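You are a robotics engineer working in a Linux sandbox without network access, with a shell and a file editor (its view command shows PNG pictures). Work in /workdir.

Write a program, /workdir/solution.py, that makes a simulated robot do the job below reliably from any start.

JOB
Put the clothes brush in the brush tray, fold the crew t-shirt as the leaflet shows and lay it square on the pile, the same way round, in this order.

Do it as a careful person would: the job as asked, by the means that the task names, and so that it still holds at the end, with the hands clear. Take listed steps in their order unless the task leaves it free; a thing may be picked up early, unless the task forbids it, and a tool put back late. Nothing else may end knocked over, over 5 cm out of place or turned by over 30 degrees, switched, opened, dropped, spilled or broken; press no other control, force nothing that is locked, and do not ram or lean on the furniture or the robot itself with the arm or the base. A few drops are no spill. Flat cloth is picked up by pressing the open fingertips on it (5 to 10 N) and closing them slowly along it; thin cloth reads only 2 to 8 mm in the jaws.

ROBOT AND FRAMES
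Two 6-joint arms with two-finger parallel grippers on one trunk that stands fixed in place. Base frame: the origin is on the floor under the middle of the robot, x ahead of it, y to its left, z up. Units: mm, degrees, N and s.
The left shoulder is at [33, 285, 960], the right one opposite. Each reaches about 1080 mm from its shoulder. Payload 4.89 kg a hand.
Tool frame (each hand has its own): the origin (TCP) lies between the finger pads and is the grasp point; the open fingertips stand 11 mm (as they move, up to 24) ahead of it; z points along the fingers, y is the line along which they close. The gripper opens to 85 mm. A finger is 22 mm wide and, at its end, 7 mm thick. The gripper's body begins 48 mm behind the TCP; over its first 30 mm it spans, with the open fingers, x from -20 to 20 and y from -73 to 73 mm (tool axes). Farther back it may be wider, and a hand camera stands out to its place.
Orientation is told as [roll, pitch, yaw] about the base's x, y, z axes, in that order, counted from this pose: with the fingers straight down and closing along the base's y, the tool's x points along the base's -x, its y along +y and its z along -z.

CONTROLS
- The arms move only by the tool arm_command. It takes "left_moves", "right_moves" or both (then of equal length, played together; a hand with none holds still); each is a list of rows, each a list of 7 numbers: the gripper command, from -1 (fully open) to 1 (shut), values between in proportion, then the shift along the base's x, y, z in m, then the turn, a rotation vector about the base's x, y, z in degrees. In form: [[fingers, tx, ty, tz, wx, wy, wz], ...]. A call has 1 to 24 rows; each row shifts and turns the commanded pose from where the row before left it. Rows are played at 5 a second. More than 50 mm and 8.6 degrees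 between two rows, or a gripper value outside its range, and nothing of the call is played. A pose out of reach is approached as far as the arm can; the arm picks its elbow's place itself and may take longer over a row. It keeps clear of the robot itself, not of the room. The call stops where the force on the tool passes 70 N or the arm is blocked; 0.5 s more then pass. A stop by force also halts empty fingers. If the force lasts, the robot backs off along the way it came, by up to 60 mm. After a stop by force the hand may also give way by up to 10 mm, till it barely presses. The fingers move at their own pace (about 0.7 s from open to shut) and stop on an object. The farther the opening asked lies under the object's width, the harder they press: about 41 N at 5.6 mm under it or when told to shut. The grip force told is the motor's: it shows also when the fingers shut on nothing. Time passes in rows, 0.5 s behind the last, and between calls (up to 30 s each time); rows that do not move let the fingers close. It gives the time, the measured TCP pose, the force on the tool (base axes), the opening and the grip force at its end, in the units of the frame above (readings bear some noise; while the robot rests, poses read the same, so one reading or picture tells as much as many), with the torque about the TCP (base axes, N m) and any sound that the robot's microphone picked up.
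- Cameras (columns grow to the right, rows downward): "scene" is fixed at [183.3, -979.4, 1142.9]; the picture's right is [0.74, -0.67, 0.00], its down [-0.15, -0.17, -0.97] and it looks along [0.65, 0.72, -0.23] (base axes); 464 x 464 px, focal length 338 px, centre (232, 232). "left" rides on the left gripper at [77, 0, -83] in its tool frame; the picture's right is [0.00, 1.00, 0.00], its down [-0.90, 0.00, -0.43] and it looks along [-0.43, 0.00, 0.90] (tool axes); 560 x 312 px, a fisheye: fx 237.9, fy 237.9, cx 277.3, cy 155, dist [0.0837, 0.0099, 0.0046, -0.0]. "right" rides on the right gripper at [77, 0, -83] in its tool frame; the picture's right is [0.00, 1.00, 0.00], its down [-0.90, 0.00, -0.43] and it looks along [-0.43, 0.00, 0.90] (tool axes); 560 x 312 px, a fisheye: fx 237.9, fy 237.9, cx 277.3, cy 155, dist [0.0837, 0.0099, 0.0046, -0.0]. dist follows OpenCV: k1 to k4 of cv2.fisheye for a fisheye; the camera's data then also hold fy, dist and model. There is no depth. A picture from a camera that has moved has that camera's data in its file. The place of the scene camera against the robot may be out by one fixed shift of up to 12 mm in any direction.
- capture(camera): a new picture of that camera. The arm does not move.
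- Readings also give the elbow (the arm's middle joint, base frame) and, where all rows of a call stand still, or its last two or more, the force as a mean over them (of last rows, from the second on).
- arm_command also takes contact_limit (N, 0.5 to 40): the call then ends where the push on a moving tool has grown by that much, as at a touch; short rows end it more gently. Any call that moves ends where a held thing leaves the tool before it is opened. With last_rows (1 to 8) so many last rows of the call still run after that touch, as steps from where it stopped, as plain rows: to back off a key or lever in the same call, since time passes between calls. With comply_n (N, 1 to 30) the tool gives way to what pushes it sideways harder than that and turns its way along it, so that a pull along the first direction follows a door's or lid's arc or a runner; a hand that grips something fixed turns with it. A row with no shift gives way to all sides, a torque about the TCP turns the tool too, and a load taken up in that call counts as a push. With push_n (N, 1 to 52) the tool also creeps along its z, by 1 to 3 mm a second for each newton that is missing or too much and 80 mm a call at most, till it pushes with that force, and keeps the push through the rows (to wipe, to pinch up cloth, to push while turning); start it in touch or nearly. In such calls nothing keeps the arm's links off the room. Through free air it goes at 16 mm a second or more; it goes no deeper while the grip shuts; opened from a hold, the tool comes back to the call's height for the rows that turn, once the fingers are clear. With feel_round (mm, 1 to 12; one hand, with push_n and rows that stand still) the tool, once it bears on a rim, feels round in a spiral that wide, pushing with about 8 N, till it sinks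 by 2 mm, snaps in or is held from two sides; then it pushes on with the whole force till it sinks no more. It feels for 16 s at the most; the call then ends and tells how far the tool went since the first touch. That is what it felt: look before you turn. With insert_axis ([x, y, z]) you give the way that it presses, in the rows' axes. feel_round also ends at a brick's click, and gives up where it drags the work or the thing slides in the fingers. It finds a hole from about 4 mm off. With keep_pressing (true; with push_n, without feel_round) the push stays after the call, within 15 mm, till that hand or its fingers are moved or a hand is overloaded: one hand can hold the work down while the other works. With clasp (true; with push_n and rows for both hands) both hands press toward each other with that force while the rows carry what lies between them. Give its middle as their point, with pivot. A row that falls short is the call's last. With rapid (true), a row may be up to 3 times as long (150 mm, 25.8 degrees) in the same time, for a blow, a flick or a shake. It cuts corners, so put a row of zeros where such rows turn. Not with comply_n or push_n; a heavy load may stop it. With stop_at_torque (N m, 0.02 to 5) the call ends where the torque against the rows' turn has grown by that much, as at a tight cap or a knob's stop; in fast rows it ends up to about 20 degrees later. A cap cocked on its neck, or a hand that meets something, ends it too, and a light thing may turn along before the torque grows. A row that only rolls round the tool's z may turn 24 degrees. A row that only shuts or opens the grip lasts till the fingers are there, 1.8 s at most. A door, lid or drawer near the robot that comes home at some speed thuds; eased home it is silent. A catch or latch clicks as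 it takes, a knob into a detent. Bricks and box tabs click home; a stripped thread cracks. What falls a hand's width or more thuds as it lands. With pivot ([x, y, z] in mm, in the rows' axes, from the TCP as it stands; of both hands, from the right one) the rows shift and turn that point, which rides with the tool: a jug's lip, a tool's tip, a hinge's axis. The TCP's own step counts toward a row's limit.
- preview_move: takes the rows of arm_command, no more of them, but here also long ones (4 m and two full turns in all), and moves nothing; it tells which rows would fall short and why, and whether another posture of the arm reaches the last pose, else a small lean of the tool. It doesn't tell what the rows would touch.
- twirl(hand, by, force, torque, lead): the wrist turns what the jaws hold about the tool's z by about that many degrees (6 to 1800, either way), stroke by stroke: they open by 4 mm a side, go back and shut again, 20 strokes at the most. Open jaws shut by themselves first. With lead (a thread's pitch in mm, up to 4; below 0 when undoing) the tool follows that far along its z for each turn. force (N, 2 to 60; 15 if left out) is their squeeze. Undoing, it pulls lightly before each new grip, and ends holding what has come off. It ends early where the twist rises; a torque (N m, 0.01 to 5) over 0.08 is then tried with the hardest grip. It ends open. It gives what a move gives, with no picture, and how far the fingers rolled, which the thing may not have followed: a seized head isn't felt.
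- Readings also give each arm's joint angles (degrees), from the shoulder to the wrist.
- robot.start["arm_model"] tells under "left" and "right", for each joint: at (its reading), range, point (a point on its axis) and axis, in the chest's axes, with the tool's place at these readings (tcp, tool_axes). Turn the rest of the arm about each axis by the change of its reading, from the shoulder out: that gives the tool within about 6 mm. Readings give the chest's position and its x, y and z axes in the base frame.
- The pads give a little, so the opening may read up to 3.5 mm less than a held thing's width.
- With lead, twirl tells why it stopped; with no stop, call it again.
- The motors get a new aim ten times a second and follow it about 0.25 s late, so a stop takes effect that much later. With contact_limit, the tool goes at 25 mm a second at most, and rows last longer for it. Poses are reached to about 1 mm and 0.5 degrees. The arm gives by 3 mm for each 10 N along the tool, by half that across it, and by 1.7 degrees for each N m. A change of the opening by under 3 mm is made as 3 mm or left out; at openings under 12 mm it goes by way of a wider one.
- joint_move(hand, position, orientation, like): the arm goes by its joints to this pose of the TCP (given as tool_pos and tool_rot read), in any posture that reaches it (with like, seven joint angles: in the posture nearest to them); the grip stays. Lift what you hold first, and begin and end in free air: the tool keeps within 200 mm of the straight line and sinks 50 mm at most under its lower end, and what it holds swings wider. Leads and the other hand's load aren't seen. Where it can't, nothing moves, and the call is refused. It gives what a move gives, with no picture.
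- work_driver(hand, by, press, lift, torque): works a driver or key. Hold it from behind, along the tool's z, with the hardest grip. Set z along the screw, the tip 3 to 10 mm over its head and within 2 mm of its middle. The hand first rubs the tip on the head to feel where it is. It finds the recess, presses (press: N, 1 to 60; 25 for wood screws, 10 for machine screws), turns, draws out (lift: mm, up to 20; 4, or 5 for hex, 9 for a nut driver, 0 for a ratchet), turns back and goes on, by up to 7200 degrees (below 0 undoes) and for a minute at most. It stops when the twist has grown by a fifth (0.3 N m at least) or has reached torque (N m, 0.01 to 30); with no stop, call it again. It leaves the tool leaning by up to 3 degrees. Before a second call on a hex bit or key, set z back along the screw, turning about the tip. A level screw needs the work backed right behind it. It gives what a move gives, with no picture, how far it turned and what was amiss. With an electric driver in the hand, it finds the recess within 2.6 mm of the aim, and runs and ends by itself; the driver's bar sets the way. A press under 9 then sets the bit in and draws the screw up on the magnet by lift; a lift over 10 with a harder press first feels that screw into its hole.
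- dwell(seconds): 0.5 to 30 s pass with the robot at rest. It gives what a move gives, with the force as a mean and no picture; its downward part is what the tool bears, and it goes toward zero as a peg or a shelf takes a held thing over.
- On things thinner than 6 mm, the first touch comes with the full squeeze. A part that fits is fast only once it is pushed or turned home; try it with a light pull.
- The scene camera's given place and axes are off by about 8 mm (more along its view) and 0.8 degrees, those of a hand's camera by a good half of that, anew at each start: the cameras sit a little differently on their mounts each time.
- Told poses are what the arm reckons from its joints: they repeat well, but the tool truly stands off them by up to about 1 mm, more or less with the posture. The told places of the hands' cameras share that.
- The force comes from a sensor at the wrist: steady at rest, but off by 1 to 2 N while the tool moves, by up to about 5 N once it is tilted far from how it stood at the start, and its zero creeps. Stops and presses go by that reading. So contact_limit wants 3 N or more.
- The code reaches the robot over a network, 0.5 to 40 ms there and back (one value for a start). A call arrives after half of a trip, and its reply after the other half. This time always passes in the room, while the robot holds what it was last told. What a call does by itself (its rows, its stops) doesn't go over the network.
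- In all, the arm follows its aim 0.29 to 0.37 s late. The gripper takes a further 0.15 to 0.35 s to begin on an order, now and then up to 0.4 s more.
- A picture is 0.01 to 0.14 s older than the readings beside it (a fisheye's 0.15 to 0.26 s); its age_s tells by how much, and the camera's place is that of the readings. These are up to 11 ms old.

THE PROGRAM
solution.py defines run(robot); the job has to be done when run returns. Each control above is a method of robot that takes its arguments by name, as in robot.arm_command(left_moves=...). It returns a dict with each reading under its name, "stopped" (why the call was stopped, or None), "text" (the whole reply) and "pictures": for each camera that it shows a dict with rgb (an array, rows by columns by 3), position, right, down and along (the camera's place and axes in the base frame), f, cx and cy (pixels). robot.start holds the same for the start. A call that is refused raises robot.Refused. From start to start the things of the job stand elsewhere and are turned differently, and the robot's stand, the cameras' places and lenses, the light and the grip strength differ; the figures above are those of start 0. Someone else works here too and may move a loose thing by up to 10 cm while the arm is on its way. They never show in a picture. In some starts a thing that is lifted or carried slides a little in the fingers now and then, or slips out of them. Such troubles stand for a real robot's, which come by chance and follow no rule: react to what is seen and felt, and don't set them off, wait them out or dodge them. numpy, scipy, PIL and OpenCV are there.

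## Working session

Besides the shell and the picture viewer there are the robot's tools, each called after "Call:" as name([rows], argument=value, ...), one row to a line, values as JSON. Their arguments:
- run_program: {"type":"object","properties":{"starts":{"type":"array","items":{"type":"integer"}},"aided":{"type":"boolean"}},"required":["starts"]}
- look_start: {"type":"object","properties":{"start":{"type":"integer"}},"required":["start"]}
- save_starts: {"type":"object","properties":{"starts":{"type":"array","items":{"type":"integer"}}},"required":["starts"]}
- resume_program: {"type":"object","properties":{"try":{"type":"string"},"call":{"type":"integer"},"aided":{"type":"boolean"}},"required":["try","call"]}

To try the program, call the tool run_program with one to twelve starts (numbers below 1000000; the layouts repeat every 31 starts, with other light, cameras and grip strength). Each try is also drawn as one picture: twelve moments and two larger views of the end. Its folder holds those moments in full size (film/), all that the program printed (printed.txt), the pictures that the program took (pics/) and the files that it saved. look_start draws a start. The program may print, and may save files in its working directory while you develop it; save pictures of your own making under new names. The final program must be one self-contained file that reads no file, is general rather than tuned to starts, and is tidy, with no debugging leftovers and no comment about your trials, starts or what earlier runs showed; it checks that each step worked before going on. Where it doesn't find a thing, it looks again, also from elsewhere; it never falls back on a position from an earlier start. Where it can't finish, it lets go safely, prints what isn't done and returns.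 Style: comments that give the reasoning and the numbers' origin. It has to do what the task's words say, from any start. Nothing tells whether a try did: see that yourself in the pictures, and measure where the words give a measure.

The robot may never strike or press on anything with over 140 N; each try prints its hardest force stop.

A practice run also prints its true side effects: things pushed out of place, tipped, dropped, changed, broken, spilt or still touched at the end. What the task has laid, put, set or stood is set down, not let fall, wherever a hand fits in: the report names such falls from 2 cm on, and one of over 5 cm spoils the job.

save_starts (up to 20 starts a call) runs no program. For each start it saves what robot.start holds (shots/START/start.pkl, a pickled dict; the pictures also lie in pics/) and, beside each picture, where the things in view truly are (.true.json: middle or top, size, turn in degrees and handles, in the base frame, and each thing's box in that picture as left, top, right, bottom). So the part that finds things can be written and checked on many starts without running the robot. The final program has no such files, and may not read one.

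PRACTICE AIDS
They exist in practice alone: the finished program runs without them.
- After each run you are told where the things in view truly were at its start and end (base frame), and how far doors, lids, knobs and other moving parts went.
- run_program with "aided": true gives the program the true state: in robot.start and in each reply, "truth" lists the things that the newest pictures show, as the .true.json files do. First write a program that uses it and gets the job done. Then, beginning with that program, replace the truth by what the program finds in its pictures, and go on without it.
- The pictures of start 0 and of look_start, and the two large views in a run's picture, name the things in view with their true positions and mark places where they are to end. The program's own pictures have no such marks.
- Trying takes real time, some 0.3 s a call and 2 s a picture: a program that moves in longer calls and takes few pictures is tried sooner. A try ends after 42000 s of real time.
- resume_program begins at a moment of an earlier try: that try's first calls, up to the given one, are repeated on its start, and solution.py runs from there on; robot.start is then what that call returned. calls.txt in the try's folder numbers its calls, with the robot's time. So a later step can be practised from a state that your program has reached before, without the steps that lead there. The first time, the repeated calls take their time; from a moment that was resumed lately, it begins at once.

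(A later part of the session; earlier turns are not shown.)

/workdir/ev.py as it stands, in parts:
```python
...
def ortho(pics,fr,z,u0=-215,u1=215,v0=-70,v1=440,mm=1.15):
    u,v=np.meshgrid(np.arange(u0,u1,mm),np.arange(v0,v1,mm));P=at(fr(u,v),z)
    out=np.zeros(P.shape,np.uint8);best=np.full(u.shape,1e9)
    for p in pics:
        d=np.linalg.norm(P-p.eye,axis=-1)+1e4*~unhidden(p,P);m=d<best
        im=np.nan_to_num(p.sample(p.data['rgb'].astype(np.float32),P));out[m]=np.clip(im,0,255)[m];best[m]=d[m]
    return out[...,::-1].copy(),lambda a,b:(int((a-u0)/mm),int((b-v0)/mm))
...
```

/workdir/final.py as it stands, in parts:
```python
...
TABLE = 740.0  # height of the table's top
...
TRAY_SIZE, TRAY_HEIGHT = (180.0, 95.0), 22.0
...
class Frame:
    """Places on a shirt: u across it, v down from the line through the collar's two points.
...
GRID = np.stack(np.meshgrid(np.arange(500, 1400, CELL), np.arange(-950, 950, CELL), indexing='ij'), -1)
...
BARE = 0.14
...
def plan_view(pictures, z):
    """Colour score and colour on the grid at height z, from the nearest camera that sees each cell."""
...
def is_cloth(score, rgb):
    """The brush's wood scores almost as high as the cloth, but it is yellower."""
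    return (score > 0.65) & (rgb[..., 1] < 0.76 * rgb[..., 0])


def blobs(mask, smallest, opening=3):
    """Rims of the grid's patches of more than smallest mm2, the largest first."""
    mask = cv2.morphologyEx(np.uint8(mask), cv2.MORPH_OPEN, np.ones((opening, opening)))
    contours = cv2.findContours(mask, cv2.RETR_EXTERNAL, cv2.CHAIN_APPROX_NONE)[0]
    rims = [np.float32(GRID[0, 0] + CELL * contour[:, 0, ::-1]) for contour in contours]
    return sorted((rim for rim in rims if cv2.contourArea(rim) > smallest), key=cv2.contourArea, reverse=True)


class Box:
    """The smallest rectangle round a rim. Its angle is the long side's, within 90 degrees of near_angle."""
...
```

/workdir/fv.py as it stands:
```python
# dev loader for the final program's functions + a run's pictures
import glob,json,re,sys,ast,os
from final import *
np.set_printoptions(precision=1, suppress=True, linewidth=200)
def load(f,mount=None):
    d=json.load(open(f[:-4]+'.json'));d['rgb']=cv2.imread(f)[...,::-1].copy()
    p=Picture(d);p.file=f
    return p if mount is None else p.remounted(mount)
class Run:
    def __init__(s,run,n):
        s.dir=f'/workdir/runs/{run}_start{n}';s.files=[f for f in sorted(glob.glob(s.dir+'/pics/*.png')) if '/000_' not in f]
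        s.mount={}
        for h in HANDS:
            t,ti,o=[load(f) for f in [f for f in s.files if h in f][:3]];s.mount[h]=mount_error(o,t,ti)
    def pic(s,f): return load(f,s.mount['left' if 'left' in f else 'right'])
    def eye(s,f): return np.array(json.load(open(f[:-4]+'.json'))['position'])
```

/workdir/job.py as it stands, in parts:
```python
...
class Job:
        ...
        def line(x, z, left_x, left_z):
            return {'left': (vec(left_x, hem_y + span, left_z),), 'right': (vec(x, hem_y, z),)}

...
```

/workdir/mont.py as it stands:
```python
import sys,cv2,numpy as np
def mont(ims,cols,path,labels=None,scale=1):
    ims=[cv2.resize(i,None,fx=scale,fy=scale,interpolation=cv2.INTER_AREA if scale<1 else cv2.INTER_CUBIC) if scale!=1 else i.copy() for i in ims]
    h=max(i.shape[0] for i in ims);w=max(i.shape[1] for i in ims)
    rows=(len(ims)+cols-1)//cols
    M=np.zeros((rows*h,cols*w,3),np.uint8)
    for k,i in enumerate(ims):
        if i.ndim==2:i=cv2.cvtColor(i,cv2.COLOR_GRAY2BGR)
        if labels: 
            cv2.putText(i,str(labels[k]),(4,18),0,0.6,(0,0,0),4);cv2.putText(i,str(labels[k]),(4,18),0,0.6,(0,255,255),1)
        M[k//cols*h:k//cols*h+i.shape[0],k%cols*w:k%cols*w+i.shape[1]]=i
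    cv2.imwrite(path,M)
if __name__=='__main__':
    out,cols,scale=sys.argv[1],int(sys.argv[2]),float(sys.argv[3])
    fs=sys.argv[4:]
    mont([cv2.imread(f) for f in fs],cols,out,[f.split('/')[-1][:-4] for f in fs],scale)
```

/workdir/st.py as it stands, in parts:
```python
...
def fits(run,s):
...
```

View /workdir/v/a.png

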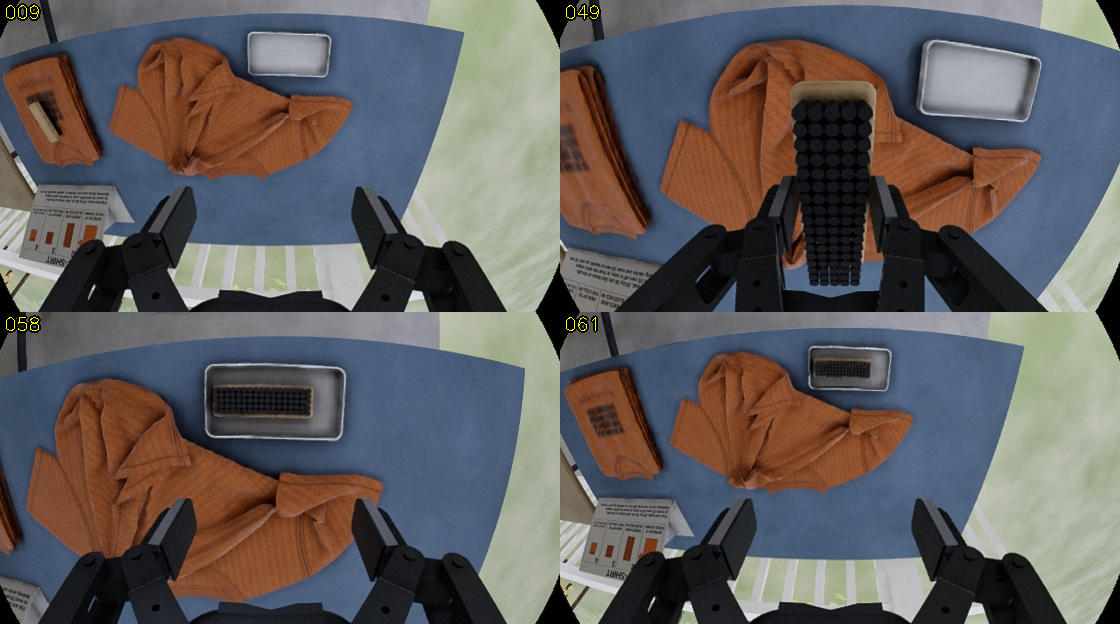

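```bash
cd /workdir && cat runs/030_start3015/calls.txt | cut -c1-200 | sed -n 15,48p | tr '\n' ';'; ls runs/030_start3015 runs/030_start3015/film; cat > t15.py <<'E'
from fv import *
from mont import mont
R=Run('030',3015);ims=[];labs=[]
for n in ('020_right','024_right','036_left','037_right','041_left'):
    ims.append(cv2.imread(f'{R.dir}/pics/{n}.png'));labs.append(n)
edge,left_end=600,850
row=[]
for n in ('058_left','061_left','064_left'):
    P=R.pic(f'{R.dir}/pics/{n}.png')
    score, rgb = plan_view([P], TABLE + 0.7 * TRAY_HEIGHT)
    pale = (score > BARE + 0.02) & ~is_cloth(score, rgb) & (rgb[..., 2] > 0.45 * np.median(rgb[score < BARE][:, 2]))
    pale &= (GRID[..., 0] > edge + 8) & (GRID[..., 1] < left_end - 14)
    m=cv2.morphologyEx(np.uint8(pale), cv2.MORPH_CLOSE, np.ones((5, 5)))
    for rim in blobs(m,2000,7):
        b=Box(rim,90);print(n,b.centre,b.size,b.angle,b.filled,cv2.contourArea(rim))
    sl=np.s_[55:135,610:750]
    row.append(np.hstack([np.uint8(np.clip(rgb[sl][...,::-1],0,255)),np.dstack([m[sl]*255]*3)]))
ims.append(cv2.resize(np.vstack(row),(560,312)));labs.append('')
mont(ims,2,'v/a.png',labs)
E
python t15.py
```

```text
15 11.8 s capture;16 13.1 s arm_command;17 13.1 s capture;18 13.1 s capture;19 15.5 s arm_command;20 17.8 s arm_command;21 17.8 s capture;22 19.2 s arm_command;23 21.2 s arm_command;24 23.6 s arm_command;25 24.7 s arm_command;26 26.4 s arm_command;27 27.9 s dwell;28 29.4 s arm_command;29 31.3 s arm_command;30 34.0 s arm_command;31 34.0 s capture;32 34.1 s capture;33 37.8 s arm_command;34 41.4 s arm_command;35 41.4 s capture;36 42.9 s arm_command;37 44.9 s arm_command;38 47.2 s arm_command;39 48.5 s arm_command;40 50.8 s arm_command;41 50.8 s capture;42 53.2 s arm_command;43 55.3 s arm_command;44 58.0 s arm_command;45 59.2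 s arm_command;46 61.3 s arm_command;47 64.4 s arm_command;48 64.4 s capture;runs/030_start3015:
calls.txt
film
film.png
pics
printed.txt
solution.py

runs/030_start3015/film:
00_0s.png
01_7s.png
02_12s.png
03_24s.png
04_29s.png
05_38s.png
06_43s.png
07_48s.png
08_55s.png
09_68s.png
10_75s.png
11_75s.png
058_left [688.7 406.6] [186.4 100.5] 88.60282135009766 0.6853424379732312 12448.0
058_left [1109.  -303.5] [216.4  93.5] 124.59228897094727 0.5984989721221314 11738.0
061_left [1186.2 -621.5] [763.5 529.8] 135.88685989379883 0.5218936953045326 209740.0
061_left [1380.  390.] [506.  38.] 90.0 0.9422398589065256 17096.0
061_left [689.5 406.5] [186.  101.3] 88.36341857910156 0.6790660800019637 12410.0
064_left [1187. -560.] [782. 424.] 90.0 0.5862074921178861 192956.0
064_left [1380.  530.] [506.  38.] 90.0 0.9566798941798942 17358.0
064_left [689.5 406.2] [185.4 102.7] 88.69805145263672 0.658144121709032 12150.0
064_left [ 902.1 -485.4] [166.9  21.5] 3.052882671356201 0.7314297947333968 2358.0
```

View /workdir/v/a.png

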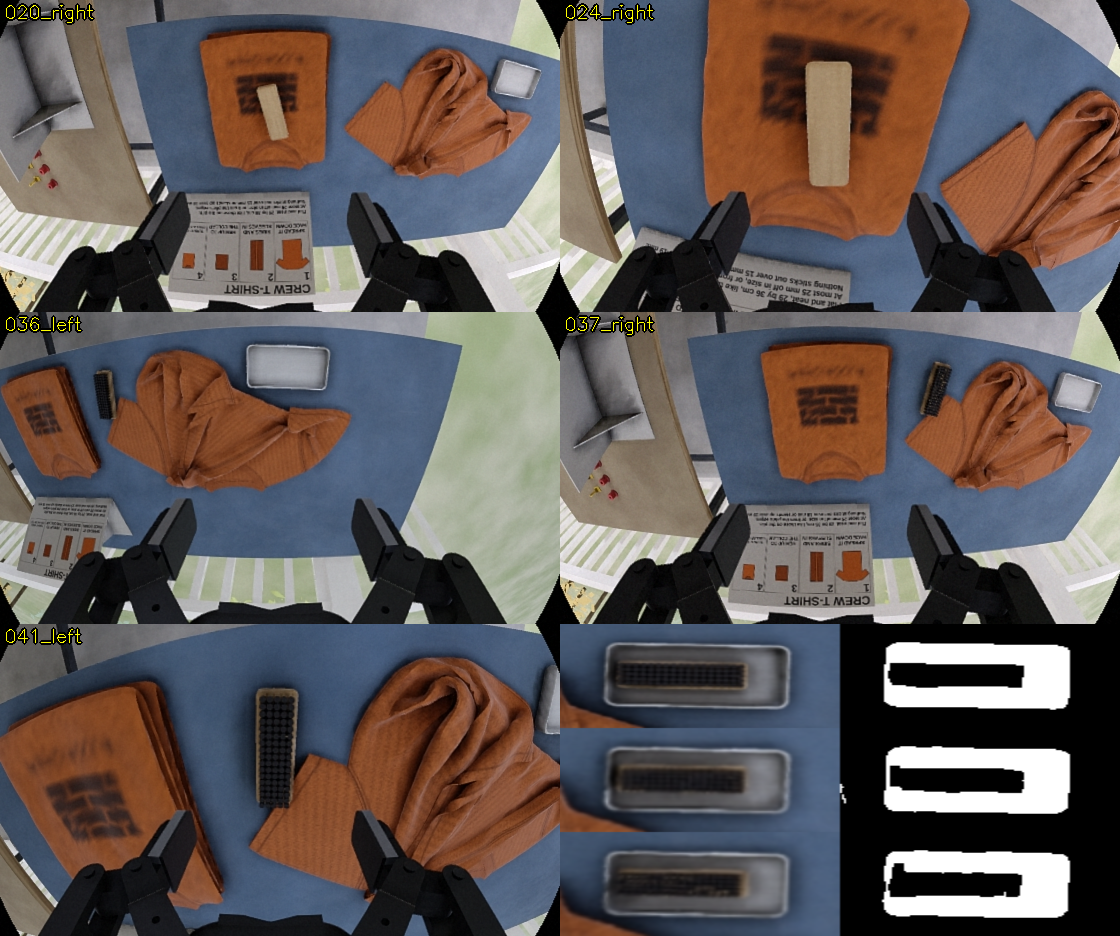

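View /workdir/runs/030_start3015/film.png

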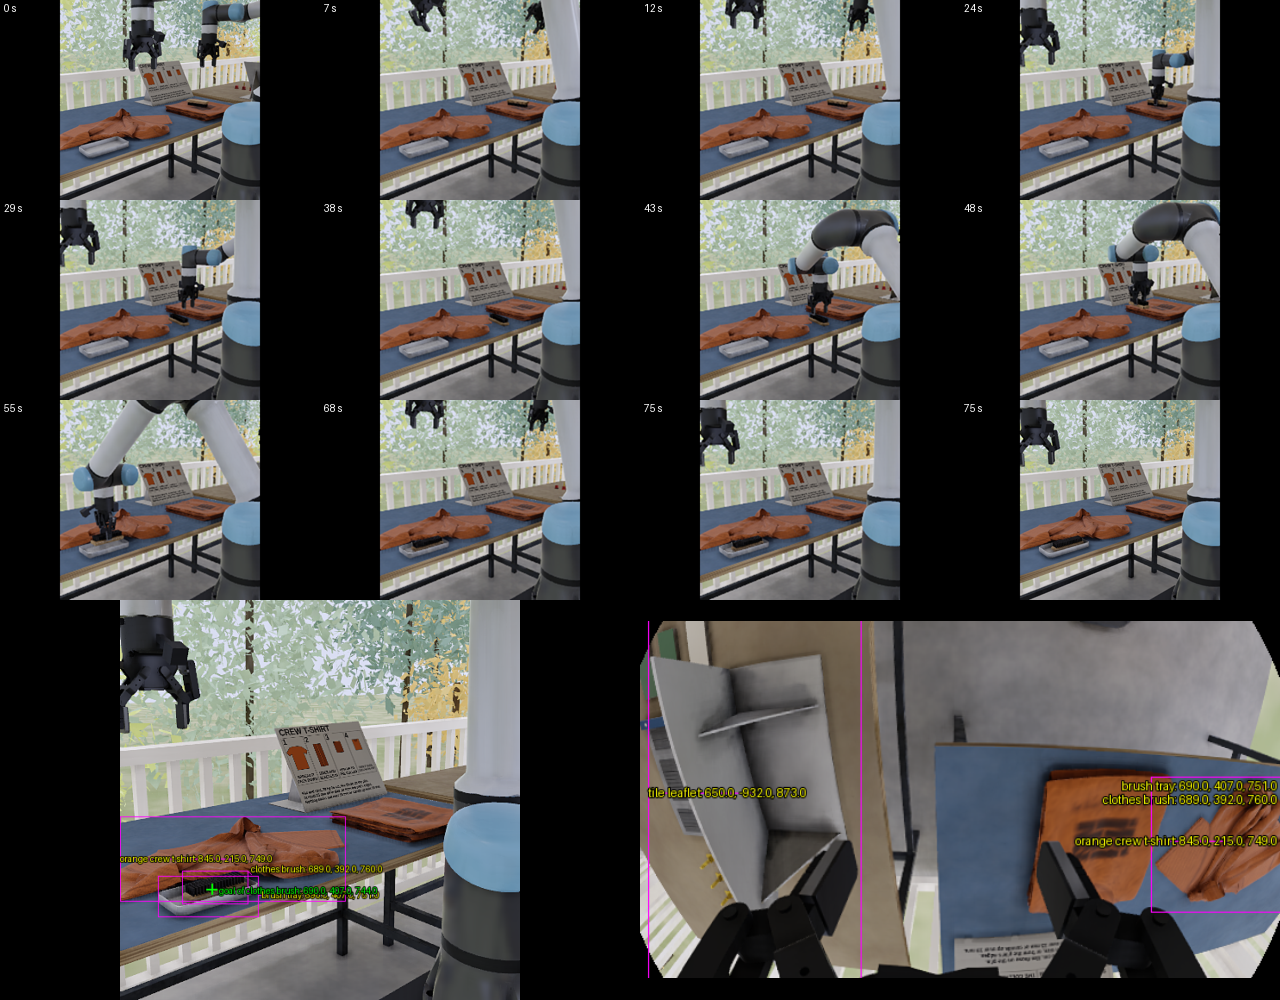

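```bash
cd /workdir && cat tru.py; python tru.py 026 028 2>&1 | tail -40; cat st.py | head -50
```

```text
from fv import *
for run in sys.argv[1:]:
  for d in sorted(glob.glob(f'runs/{run}_start*')):
    T=[ast.literal_eval(l[l.index('{'):]) for l in open(d+'/log.txt') if l.strip().startswith('truth {')]
    idx=[i for i,t in enumerate(T) if t['name']=='folded crew t-shirt' and t['centre'][2]>760]
    if not idx: continue
    for i in idx[-1:]:
        p=T[i];s=min(((abs(j-i),t) for j,t in enumerate(T) if t['name']=='orange crew t-shirt'),key=lambda x:x[0])[1]
        fr=Frame(*p['centre'][:2],p['yaw']+90);c=fr.of(np.array(s['corners'])).T;n=fr.of(np.array(s['neck']))
        c=c[np.lexsort((c[:,0],c[:,1]>0))]
        print(d[5:],'neck',n.round(),'shoulders',c[0].round(),c[1].round(),'crease',c[2].round(),c[3].round(),'top',s['top_z']-779)
026_start1209 neck [ -15. -156.] shoulders [-150. -138.] [ 120. -145.] crease [-140.  192.] [142. 180.] top 35.0
026_start1272 neck [ -30. -151.] shoulders [-160. -126.] [ 125. -140.] crease [-127.  206.] [132. 180.] top 37.0
026_start1312 neck [   5. -161.] shoulders [-154. -137.] [ 128. -152.] crease [-131.  194.] [138. 181.] top 38.0
026_start1348 neck [ -27. -160.] shoulders [-156. -134.] [ 193. -121.] crease [-130.  193.] [121. 166.] top 34.0
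026_start1366 neck [ -17. -153.] shoulders [-163. -125.] [ 127. -143.] crease [-120.  203.] [127. 188.] top 37.0
026_start1418 neck [ -15. -153.] shoulders [-157. -123.] [ 120. -151.] crease [-125.  207.] [141. 176.] top 37.0
026_start1444 neck [ -33. -151.] shoulders [-154. -133.] [ 126. -143.] crease [-123.  203.] [135. 172.] top 35.0
026_start1479 neck [  -7. -156.] shoulders [-153. -131.] [ 127. -149.] crease [-131.  202.] [132. 180.] top 33.0
026_start1500 neck [ -10. -157.] shoulders [-156. -131.] [ 127. -153.] crease [-126.  199.] [135. 184.] top 37.0
026_start1543 neck [  -5. -154.] shoulders [-152. -136.] [ 131. -144.] crease [-132.  201.] [146. 178.] top 40.0
026_start1558 neck [  -3. -157.] shoulders [-147. -133.] [ 133. -146.] crease [-131.  196.] [141. 178.] top 34.0
028_start2232 neck [  -3. -148.] shoulders [-129. -100.] [ 141. -137.] crease [-129.  200.] [130. 196.] top 43.0
028_start2267 neck [ -23. -153.] shoulders [-146. -102.] [ 122. -153.] crease [-134.  208.] [141. 172.] top 40.0
028_start2295 neck [  -4. -160.] shoulders [-132. -112.] [ 139. -147.] crease [-141.  190.] [135. 184.] top 46.0
028_start2331 neck [  -9. -155.] shoulders [-154. -102.] [ 148. -141.] crease [-134.  201.] [130. 187.] top 37.0
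028_start2358 neck [  -5. -162.] shoulders [-138. -114.] [ 153. -138.] crease [-134.  175.] [127. 187.] top 40.0
028_start2400 neck [  -6. -156.] shoulders [-150. -137.] [ 129. -149.] crease [-132.  190.] [138. 183.] top 38.0
028_start2433 neck [ -23. -163.] shoulders [-138. -119.] [ 135. -155.] crease [-134.  195.] [134. 178.] top 43.0
028_start2456 neck [  -1. -160.] shoulders [-138. -113.] [ 146. -146.] crease [-137.  186.] [138. 179.] top 48.0
028_start2507 neck [   8. -185.] shoulders [-142. -131.] [ 150. -163.] crease [-137.  180.] [135. 176.] top 39.0
028_start2534 neck [ -20. -156.] shoulders [-146. -120.] [ 138. -148.] crease [-140.  202.] [135. 188.] top 37.0
028_start2552 neck [  -9. -183.] shoulders [-147. -125.] [ 150. -162.] crease [-130.  179.] [139. 179.] top 40.0
# st.py RUN starts... : the five measured stages of the final program's runs, refitted offline
from fv import *
from ev import ortho, pile_views
from mont import mont
def stages(run,s):
    R=Run(run,s);hs=[f for f in R.files if 'scene' not in f]
    num=lambda f:int(os.path.basename(f)[:3])
    pairs=[(a,b) for a,b in zip(hs,hs[1:]) if 'left' in a and 'right' in b and num(b)==num(a)+1 and abs(R.eye(a)[2]-1290)<12 and abs(R.eye(b)[2]-1290)<12]
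    k=max(i for i,f in enumerate(hs) if 'right' in f and 1215<R.eye(f)[2]<1275 and R.eye(f)[1]>20)  # the look at the spread shirt
    pairs=[p for p in pairs if num(p[0])>num(hs[k])]
    return R,hs[k],pairs
def best(pics,guesses,doubt,z,hidden):
    return max((fit_outline(pics,g,doubt,z,hidden=hidden) for g in guesses),key=lambda r:r[1])
def fits(run,s):
    R,sp,pairs=stages(run,s)
    ov=[R.pic(f) for f in R.files if 'scene' not in f][4:6]
    edge,le=find_table(ov); pile=find_pile(ov[1:])
    hid=lambda xy:(over(pile,xy,15) if pile else False)|(xy[:,0]<edge+8)
    out=[]
    for i,p in enumerate(pairs[:5]):
        pics=[R.pic(f) for f in p]
        rim=[r for r in blobs(is_cloth(*plan_view(pics,TABLE+4))&~(over(pile,GRID,45) if pile else False),4e4)][0]
        ty=rim[:,1].max(); xs=rim[rim[:,1]>ty-12,0]
        G=[]
        for dx in (-80,-40,0,40,80):
          for a in ((90,) if i in (0,3,4) else (84,78)):
            po=(xs.mean()+dx,ty,a)
            if i<2: G.append(HalfFolded(*po,142,142,-239,680,8,0))
            elif i<4: G.append(Folded(*po,145,145,-135,-145,680,680))
            else: G.append(Folded(*po,145,145,-135,-145,360,360))
        d=(30,30,4,25,25,10,10,10,10) if i<2 else (30,30,4,20,20,25,25,8,8) if i<4 else (30,30,4,15,15,15,15,25,25)
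        sh,share=best(pics,G,d,TABLE+(6,6,9,9,13)[i],hid)
        out.append((sh,share,pics))
    return R,out
if __name__=='__main__':
    run=sys.argv[1]
    for s in sys.argv[2:]:
        R,out=fits(run,s);ims=[]
        print(s)
        for i,(sh,share,pics) in enumerate(out):
            print('  ',i,vec(*astuple(sh)).round(0),round(share,2))
            im,px=ortho(pics,Frame(*sh.pose),TABLE+(6,6,9,9,16)[i],u0=-400 if i<2 else -200,u1=220 if i<2 else 200,v0=-40,v1=730,mm=1.3)
            c=sh.corners()
            for a,b in zip(c,c[1:]): cv2.line(im,px(*a),px(*b),(0,255,0),1)
            ims.append(im)
        pile,b,a,l=pile_views(R)
        im,px=ortho([R.pic(a)],pile,790,u0=-200,u1=200,v0=-40,v1=730,mm=1.3);cv2.rectangle(im,px(-143,-5),px(143,367),(0,255,0),1);ims.append(im)
        cv2.imwrite(f'v/st_{run}_{s}.png',np.hstack(ims[1:]))
```

```bash
cd /workdir && grep -h "crew t-shirt" runs/028_start2400/log.txt | tail -2 | cut -c1-1500; python - <<'E'
import json,glob
f=sorted(glob.glob('/workdir/shots/0/pics/*.true.json')+glob.glob('/workdir/shots/*/pics/*right*.true.json'))[:3]
for g in f:
    for t in json.load(open(g)):
        if 'shirt' in t['name']: print(t)
E
```

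```text
truth {'name': 'folded crew t-shirt', 'centre': [808.0, -92.0, 769.0], 'size': [286.0, 372.0, 20.0], 'yaw': -83.0, 'tilt': 0, 'foot_top_z': [760.0, 779.0]}
truth {'name': 'folded crew t-shirt', 'centre': [811.0, -82.0, 749.0], 'size': [286.0, 372.0, 20.0], 'yaw': -85.0, 'tilt': 0, 'foot_top_z': [736.0, 762.0]}Traceback (most recent call last):
  File "<stdin>", line 5, in <module>
TypeError: string indices must be integers, not 'str'
```

```bash
cd /workdir && grep -h "'orange crew t-shirt'" runs/028_start2400/log.txt runs/026_start1500/log.txt | tail -2 | cut -c1-1500; python st.py 030 3010 3017 3019 3020 3024 3025 3026 3029 3030 3032 3034
```

```text
   truth {'name': 'orange crew t-shirt', 'centre': [822.0, -409.0, 792.0], 'corners': [[695.0, -574.0, 797.0], [1026.0, -507.0, 790.0], [955.0, -233.0, 777.0], [635.0, -319.0, 802.0]], 'top_z': 816.0, 'own_corners': [[923.0, -326.0, 786.0], [978.0, -448.0, 782.0], [891.0, -384.0, 798.0], [921.0, -395.0, 789.0]], 'lies_open': 0.3, 'neck': [1006.0, -372.0, 781.0]}
   truth {'name': 'orange crew t-shirt', 'centre': [822.0, -409.0, 792.0], 'corners': [[695.0, -574.0, 797.0], [1026.0, -507.0, 790.0], [955.0, -233.0, 777.0], [635.0, -319.0, 802.0]], 'top_z': 816.0, 'own_corners': [[923.0, -326.0, 786.0], [978.0, -448.0, 782.0], [891.0, -384.0, 798.0], [921.0, -395.0, 789.0]], 'lies_open': 0.3, 'neck': [1006.0, -372.0, 781.0]}
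3010
   0 [ 732.  494.   93.  125.  152. -239.  684.    8.    0.] 0.91
   1 [1003.  530.   79.  124.  132. -239.  688.   11.    1.] 0.83
   2 [ 992.  523.   78.  134.  147. -151. -129.  680.  687.] 0.93
   3 [ 770.  555.   88.  135.  145. -149. -135.  686.  688.] 0.95
   4 [ 773.  497.   87.  144.  141. -149. -139.  351.  354.] 0.98
3017
   0 [ 713.  494.   93.  134.  158. -239.  668.    8.    0.] 0.85
   1 [1040.  534.   80.  112.  149. -241.  673.    8.   -2.] 0.76
   2 [1026.  532.   80.  135.  149. -139. -137.  669.  679.] 0.79
   3 [ 821.  603.   89.  147.  153. -145. -136.  673.  678.] 0.9
   4 [ 832.  466.   87.  152.  149. -151. -140.  355.  359.] 0.98
3019
   0 [ 737.  493.   92.  138.  147. -239.  685.    8.    0.] 0.96
   1 [1005.  527.   79.  148.  128. -238.  688.   11.    0.] 0.81
   2 [ 996.  522.   78.  146.  146. -133. -138.  682.  691.] 0.99
   3 [ 756.  556.   90.  144.  146. -133. -140.  686.  690.] 1.0
   4 [ 755.  497.   92.  154.  152. -137. -137.  360.  360.] 0.97
3020
   0 [ 716.  507.   93.  142.  159. -239.  683.    8.    0.] 0.98
   1 [1020.  545.   82.  125.  151. -237.  686.    8.   -1.] 0.76
   2 [1013.  539.   81.  150.  146. -138. -131.  681.  683.] 0.93
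   3 [ 813.  604.   89.  149.  150. -139. -127.  685.  685.] 0.99
   4 [ 825.  471.   89.  148.  158. -143. -137.  357.  365.] 0.96
3024
   0 [ 742.  496.   92.  134.  150. -239.  683.    8.    0.] 0.95
   1 [1003.  532.   80.  129.  131. -241.  690.    7.    1.] 0.78
   2 [ 998.  522.   78.  139.  143. -129. -133.  681.  687.] 0.97
   3 [ 748.  557.   91.  140.  143. -127. -137.  686.  688.] 0.99
   4 [ 752.  508.   90.  146.  147. -132. -136.  364.  360.] 1.0
3025
   0 [ 726.  470.   92.  138.  151. -239.  684.    8.    0.] 0.96
   1 [1000.  504.   79.  147.  131. -239.  690.   12.   -1.] 0.8
   2 [ 992.  498.   78.  144.  146. -141. -138.  681.  690.] 0.96
   3 [ 763.  527.   90.  144.  148. -140. -141.  686.  690.] 1.0
   4 [ 762.  505.   91.  150.  152. -139. -141.  364.  358.] 0.97
3026
   0 [ 729.  492.   93.  134.  152. -239.  684.    8.    0.] 0.92
   1 [ 992.  535.   81.  121.  138. -242.  689.    7.   -2.] 0.78
   2 [ 989.  526.   79.  146.  143. -141. -135.  681.  688.] 0.91
   3 [ 761.  559.   90.  144.  145. -140. -140.  686.  690.] 1.0
   4 [ 762.  494.   91.  147.  153. -140. -140.  360.  361.] 0.97
3029
   0 [ 740.  497.   91.  136.  155. -239.  683.    8.    0.] 0.93
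   1 [1004.  534.   80.  133.  134. -241.  691.   11.    2.] 0.77
   2 [ 995.  525.   77.  143.  149. -141. -133.  681.  689.] 0.97
   3 [ 761.  554.   89.  144.  149. -140. -137.  684.  688.] 1.0
   4 [ 764.  499.   89.  148.  149. -141. -138.  358.  361.] 0.99
3030
   0 [ 701.  546.   90.  145.  170. -239.  676.    8.    0.] 0.86
   1 [1029.  580.   81.  125.  155. -233.  682.    8.    0.] 0.79
   2 [1019.  576.   81.  155.  149. -140. -124.  681.  679.] 0.91
   3 [ 813.  606.   89.  149.  150. -140. -125.  683.  680.] 0.94
   4 [ 814.  471.   87.  154.  145. -141. -132.  357.  353.] 0.98
3032
   0 [ 739.  471.   92.  140.  156. -239.  686.    8.    0.] 0.93
   1 [1004.  505.   79.  147.  138. -239.  690.   13.    4.] 0.82
   2 [ 989.  499.   79.  146.  146. -126. -134.  683.  689.] 0.98
   3 [ 750.  528.   90.  144.  146. -128. -134.  687.  690.] 1.0
   4 [ 749.  497.   92.  152.  151. -129. -134.  363.  359.] 0.97
3034
   0 [ 726.  503.   89.  145.  174. -239.  676.    8.    0.] 0.97
   1 [1025.  531.   84.  131.  136. -238.  686.    6.   -1.] 0.79
   2 [1020.  525.   82.  152.  144. -123. -134.  679.  689.] 0.97
   3 [ 795.  604.   91.  150.  144. -122. -136.  684.  687.] 0.99
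   4 [ 801.  473.   91.  157.  148. -126. -132.  367.  355.] 0.97
```

```bash
cd /workdir; ls runs | sed 's/_start.*//' | sort | uniq -c | tr '\n' ' '; grep -l dwell runs/*/calls.txt | tr '\n' ' '
```

```text
      1 002       1 004       1 005       1 006       3 007       8 008      12 009       6 010       4 011      12 012       1 013       1 014       8 015      12 016      12 017       7 018      12 019       8 020      12 021      12 022       1 023       4 024       5 025      12 026      12 027      12 028      12 029      12 030 runs/027_start2020/calls.txt runs/027_start2021/calls.txt runs/027_start2026/calls.txt runs/028_start2552/calls.txt runs/028_start2582/calls.txt runs/029_start2772/calls.txt runs/030_start3010/calls.txt runs/030_start3015/calls.txt runs/030_start3032/calls.txt runs/030_start3034/calls.txt 
```

```bash
cd /workdir && for f in runs/02[789]_*/calls.txt runs/030_*/calls.txt; do d=$(grep dwell $f | tr '\n' ';'); [ -n "$d" ] && echo $f $d; done; cat > seq.py <<'E'
from fv import *
for run in sys.argv[1:]:
  for d in sorted(glob.glob(f'runs/{run}_start*')):
    fs=[f for f in sorted(glob.glob(d+'/pics/*.png')) if '/000_' not in f and 'scene' not in f]
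    e=[(('L' if 'left' in f else 'R'),np.array(json.load(open(f[:-4]+'.json'))['position'])) for f in fs]
    print(d[5:],len(e),' '.join(f'{h}{p[2]:.0f}' for h,p in e[10:] if not 1280<p[2]<1300))
E
python seq.py 030 027
```

```text
runs/027_start2020/calls.txt 184 279.0 s dwell;
runs/027_start2021/calls.txt 26 26.5 s dwell;
runs/027_start2026/calls.txt 27 28.6 s dwell;
runs/028_start2552/calls.txt 41 54.0 s dwell;
runs/028_start2582/calls.txt 41 52.2 s dwell;
runs/029_start2772/calls.txt 27 26.5 s dwell;
runs/030_start3010/calls.txt 27 28.1 s dwell;
runs/030_start3015/calls.txt 27 27.9 s dwell;
runs/030_start3032/calls.txt 26 27.1 s dwell;
runs/030_start3034/calls.txt 26 26.1 s dwell;
030_start3010 56 R1027 R1027 L987 L1044 L1060 L1060 R1229 L1081 R1071 L882 L878 R1248 R846 R881 L850 R840 L1106 R1092 R1229 R1228 L882 R850 R1229 R1227 L1060 L1060
030_start3015 24 R1025 L989 L1047 L1061
030_start3017 53 R1027 L983 L1045 L1060 L1060 R1229 L1080 R1057 L881 L876 R1250 R847 R883 L840 R830 L1081 R1069 R1232 R1230 L881 R851 R1229 R1228 L1060 L1060
030_start3019 53 R1026 L984 L1047 L1060 L1059 R1228 L1080 R1071 L882 L877 R1248 R849 R881 L846 R837 L1100 R1089 R1228 R1228 L882 R851 R1229 R1228 L1059 L1060
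030_start3020 54 R1027 L983 L1045 L1060 L1060 R1228 L1080 R1048 L881 L876 R1248 R850 R884 L842 R836 L1097 R1087 R1232 R1231 L879 R851 R1223 R1223 L1053 L1061 L1061
030_start3024 54 R1026 L989 L1046 L1060 L1059 R1229 L1080 R1064 L882 L877 R1248 R848 L881 R880 L847 R839 L1106 R1093 R1229 R1228 L883 R850 R1228 R1228 L1059 L1060
030_start3025 53 R1026 L988 L1045 L1061 L1060 R1230 L1080 R1080 L882 L878 R1252 R855 R884 L831 R822 L1086 R1073 R1229 R1229 L882 R851 R1229 R1228 L1059 L1060
030_start3026 53 R1026 L981 L1046 L1061 L1060 R1229 L1080 R1078 L882 L877 R1248 R844 R881 L848 R840 L1106 R1094 R1228 R1228 L884 R850 R1228 R1226 L1060 L1060
030_start3029 53 R1026 L982 L1046 L1059 L1059 R1229 L1080 R1078 L881 L876 R1248 R844 R882 L845 R841 L1102 R1093 R1229 R1228 L881 R851 R1229 R1228 L1058 L1059
030_start3030 53 R1025 L990 L1047 L1061 L1056 R1228 L1080 R1040 L882 L876 R1242 R852 R881 L845 R837 L1097 R1084 R1228 R1227 L883 R849 R1226 R1226 L1057 L1061
030_start3032 56 R1026 R1027 L982 L1046 L1060 L1060 R1229 L1079 R1080 L882 L878 R1251 R852 R883 L837 R832 L1094 R1084 R1232 R1232 L884 R854 R1233 R1231 L1061 L1061
030_start3034 56 R1026 R1027 L986 L1045 L1060 L1059 R1229 L1080 R1046 L881 L876 R1250 R853 R883 L840 R835 L1093 R1085 R1232 R1231 L882 R854 R1230 R1229 L1058 L1059
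027_start2018 52 R1026 L988 L1045 L1061 L1060 R1230 L1081 R1071 L882 R1249 R846 R882 L844 R832 L1102 R1086 R1229 R1228 L885 R851 R1228 R1228 L1062 L1063
027_start2020 53 R1026 L979 L1043 L1058 L1057 R1229 L1078 R1070 L879 R1248 R844 R882 L838 R832 L1096 R1086 R1228 R1228 L880 R851 R1222 R1230 L1049 L1058 L1058
027_start2021 55 R1027 R1027 L981 L1046 L1060 L1059 R1229 L1079 R1047 L882 R1246 R848 R882 L836 R824 L1083 R1070 R1227 R1225 L880 R847 R1226 R1226 L1058 L1059
027_start2022 52 R1026 L988 L1045 L1060 L1060 R1229 L1080 R1081 L882 R1251 R854 R884 L831 R822 L1083 R1073 R1230 R1229 L882 R851 R1229 R1229 L1059 L1060
027_start2024 52 R1027 L982 L1046 L1060 L1060 R1229 L1080 R1077 L883 R1249 R845 R882 L842 R833 L1100 R1087 R1230 R1229 L884 R851 R1230 R1229 L1061 L1061
027_start2026 56 R1027 R1026 L988 L1045 L1060 L1060 R1229 L1080 R1056 L882 R1238 R830 L881 R880 L842 R832 L1095 R1081 R1228 R1227 L882 R850 R1228 R1228 L1059 L1059
027_start2028 52 R1026 L981 L1047 L1060 L1060 R1229 L1080 R1048 L882 R1249 R852 R883 L834 R825 L1084 R1073 R1228 R1228 L880 R850 R1228 R1228 L1059 L1059
027_start2032 53 R1026 L989 L1046 L1061 L1060 R1228 L1080 R1064 L882 R1249 R848 L880 R882 L836 R830 L1090 R1078 R1229 R1228 L882 R851 R1229 R1229 L1059 L1060
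027_start2035 52 R1026 L982 L1046 L1060 L1060 R1229 L1080 R1078 L882 R1250 R850 R881 L837 R830 L1094 R1082 R1229 R1228 L883 R851 R1229 R1228 L1060 L1060
027_start2040 52 R1026 L982 L1046 L1060 L1059 R1229 L1080 R1081 L881 R1252 R856 R882 L820 R812 L1072 R1062 R1228 R1228 L879 R851 R1229 R1227 L1056 L1057
027_start2042 54 R1027 L985 L1045 L1060 L1060 R1228 L1080 R1048 L882 R1249 R852 R883 L835 R825 L1088 R1074 R1228 R1228 L880 R847 R843 R1224 R1222 L1053 L1061 L1061
027_start2043 53 R1026 L983 L1046 L1060 L1060 R1228 L1081 R1077 L882 R1249 R844 L880 R881 L840 R832 L1097 R1084 R1228 R1227 L882 R850 R1227 R1227 L1059 L1059
```

```bash
cd /workdir && python - <<'E'
import cv2,numpy as np
a=[cv2.imread(f'v/st_030_{s}.png') for s in (3020,3010)]
cv2.imwrite('v/a.png',np.vstack(a))
print(a[0].shape)
E
```

```text
(593, 1709, 3)
```

View /workdir/v/a.png

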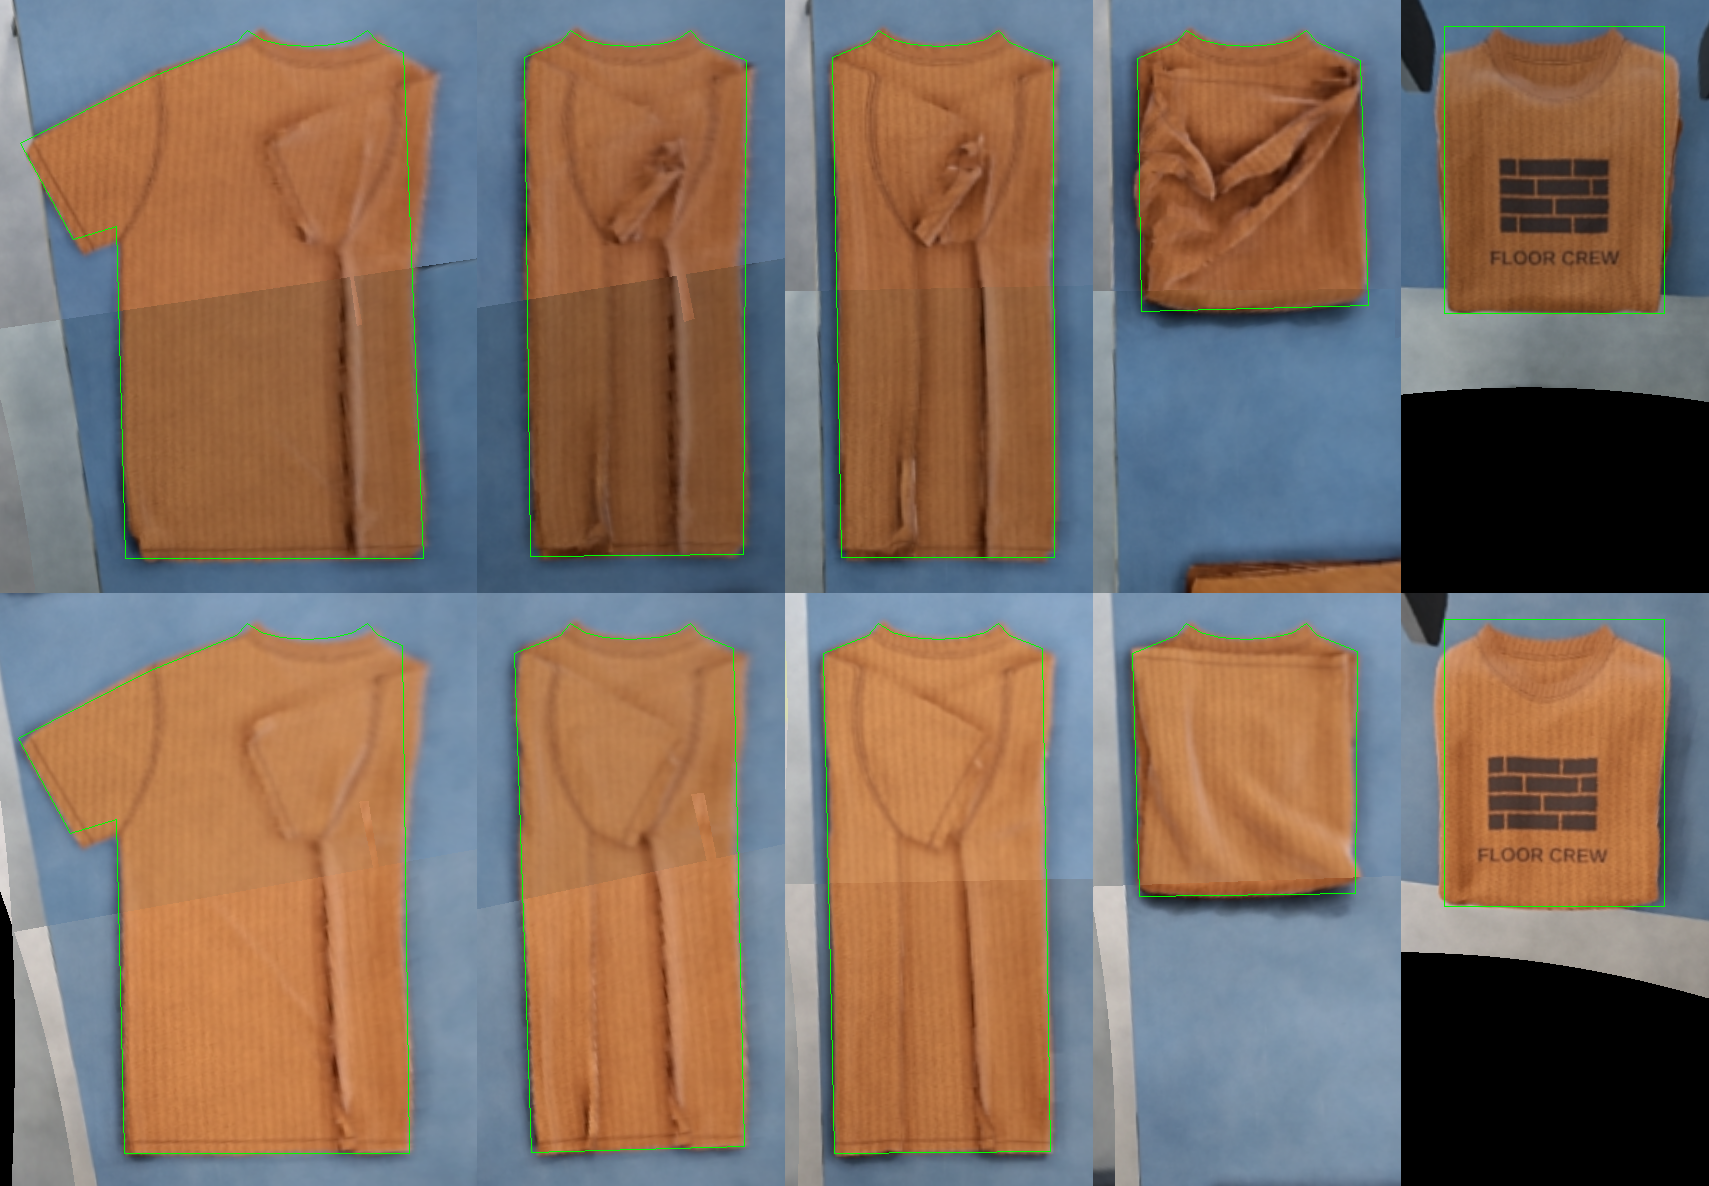

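```bash
cd /workdir && cat > st4.py <<'E'
# st4.py RUN stage starts... : one stage of many starts
from st import *
run,k=sys.argv[1],int(sys.argv[2]);ims=[];labs=[]
for s in sys.argv[3:]:
    try: R,out=fits(run,s);sh,share,pics=out[k]
    except Exception as e: print(s,e);continue
    im,px=ortho(pics,Frame(*sh.pose),TABLE+(6,6,9,9,16)[k],u0=-280 if k<2 else -190,u1=190,v0=-30,v1=400 if k==4 else 720,mm=float(os.environ.get('MM',1.1 if k==4 else 1.6)))
    im=np.uint8(np.clip(im*(190/np.percentile(im[...,2],90)),0,255))
    for u in (-143,143):
        for v in range(0,700,16): cv2.line(im,px(u,v),px(u,v+2),(0,255,0),1)
    ims.append(im);labs.append(s)
mont(ims,int(os.environ.get('NC',4 if k==4 else 6)),os.environ.get('OUT','v/a.png'),labs)
E
S="3010 3017 3019 3020 3024 3025 3026 3029 3030 3032 3034"; python st4.py 030 4 $S & OUT=v/b.png python st4.py 030 3 $S; wait
```

```text
(no output)
```

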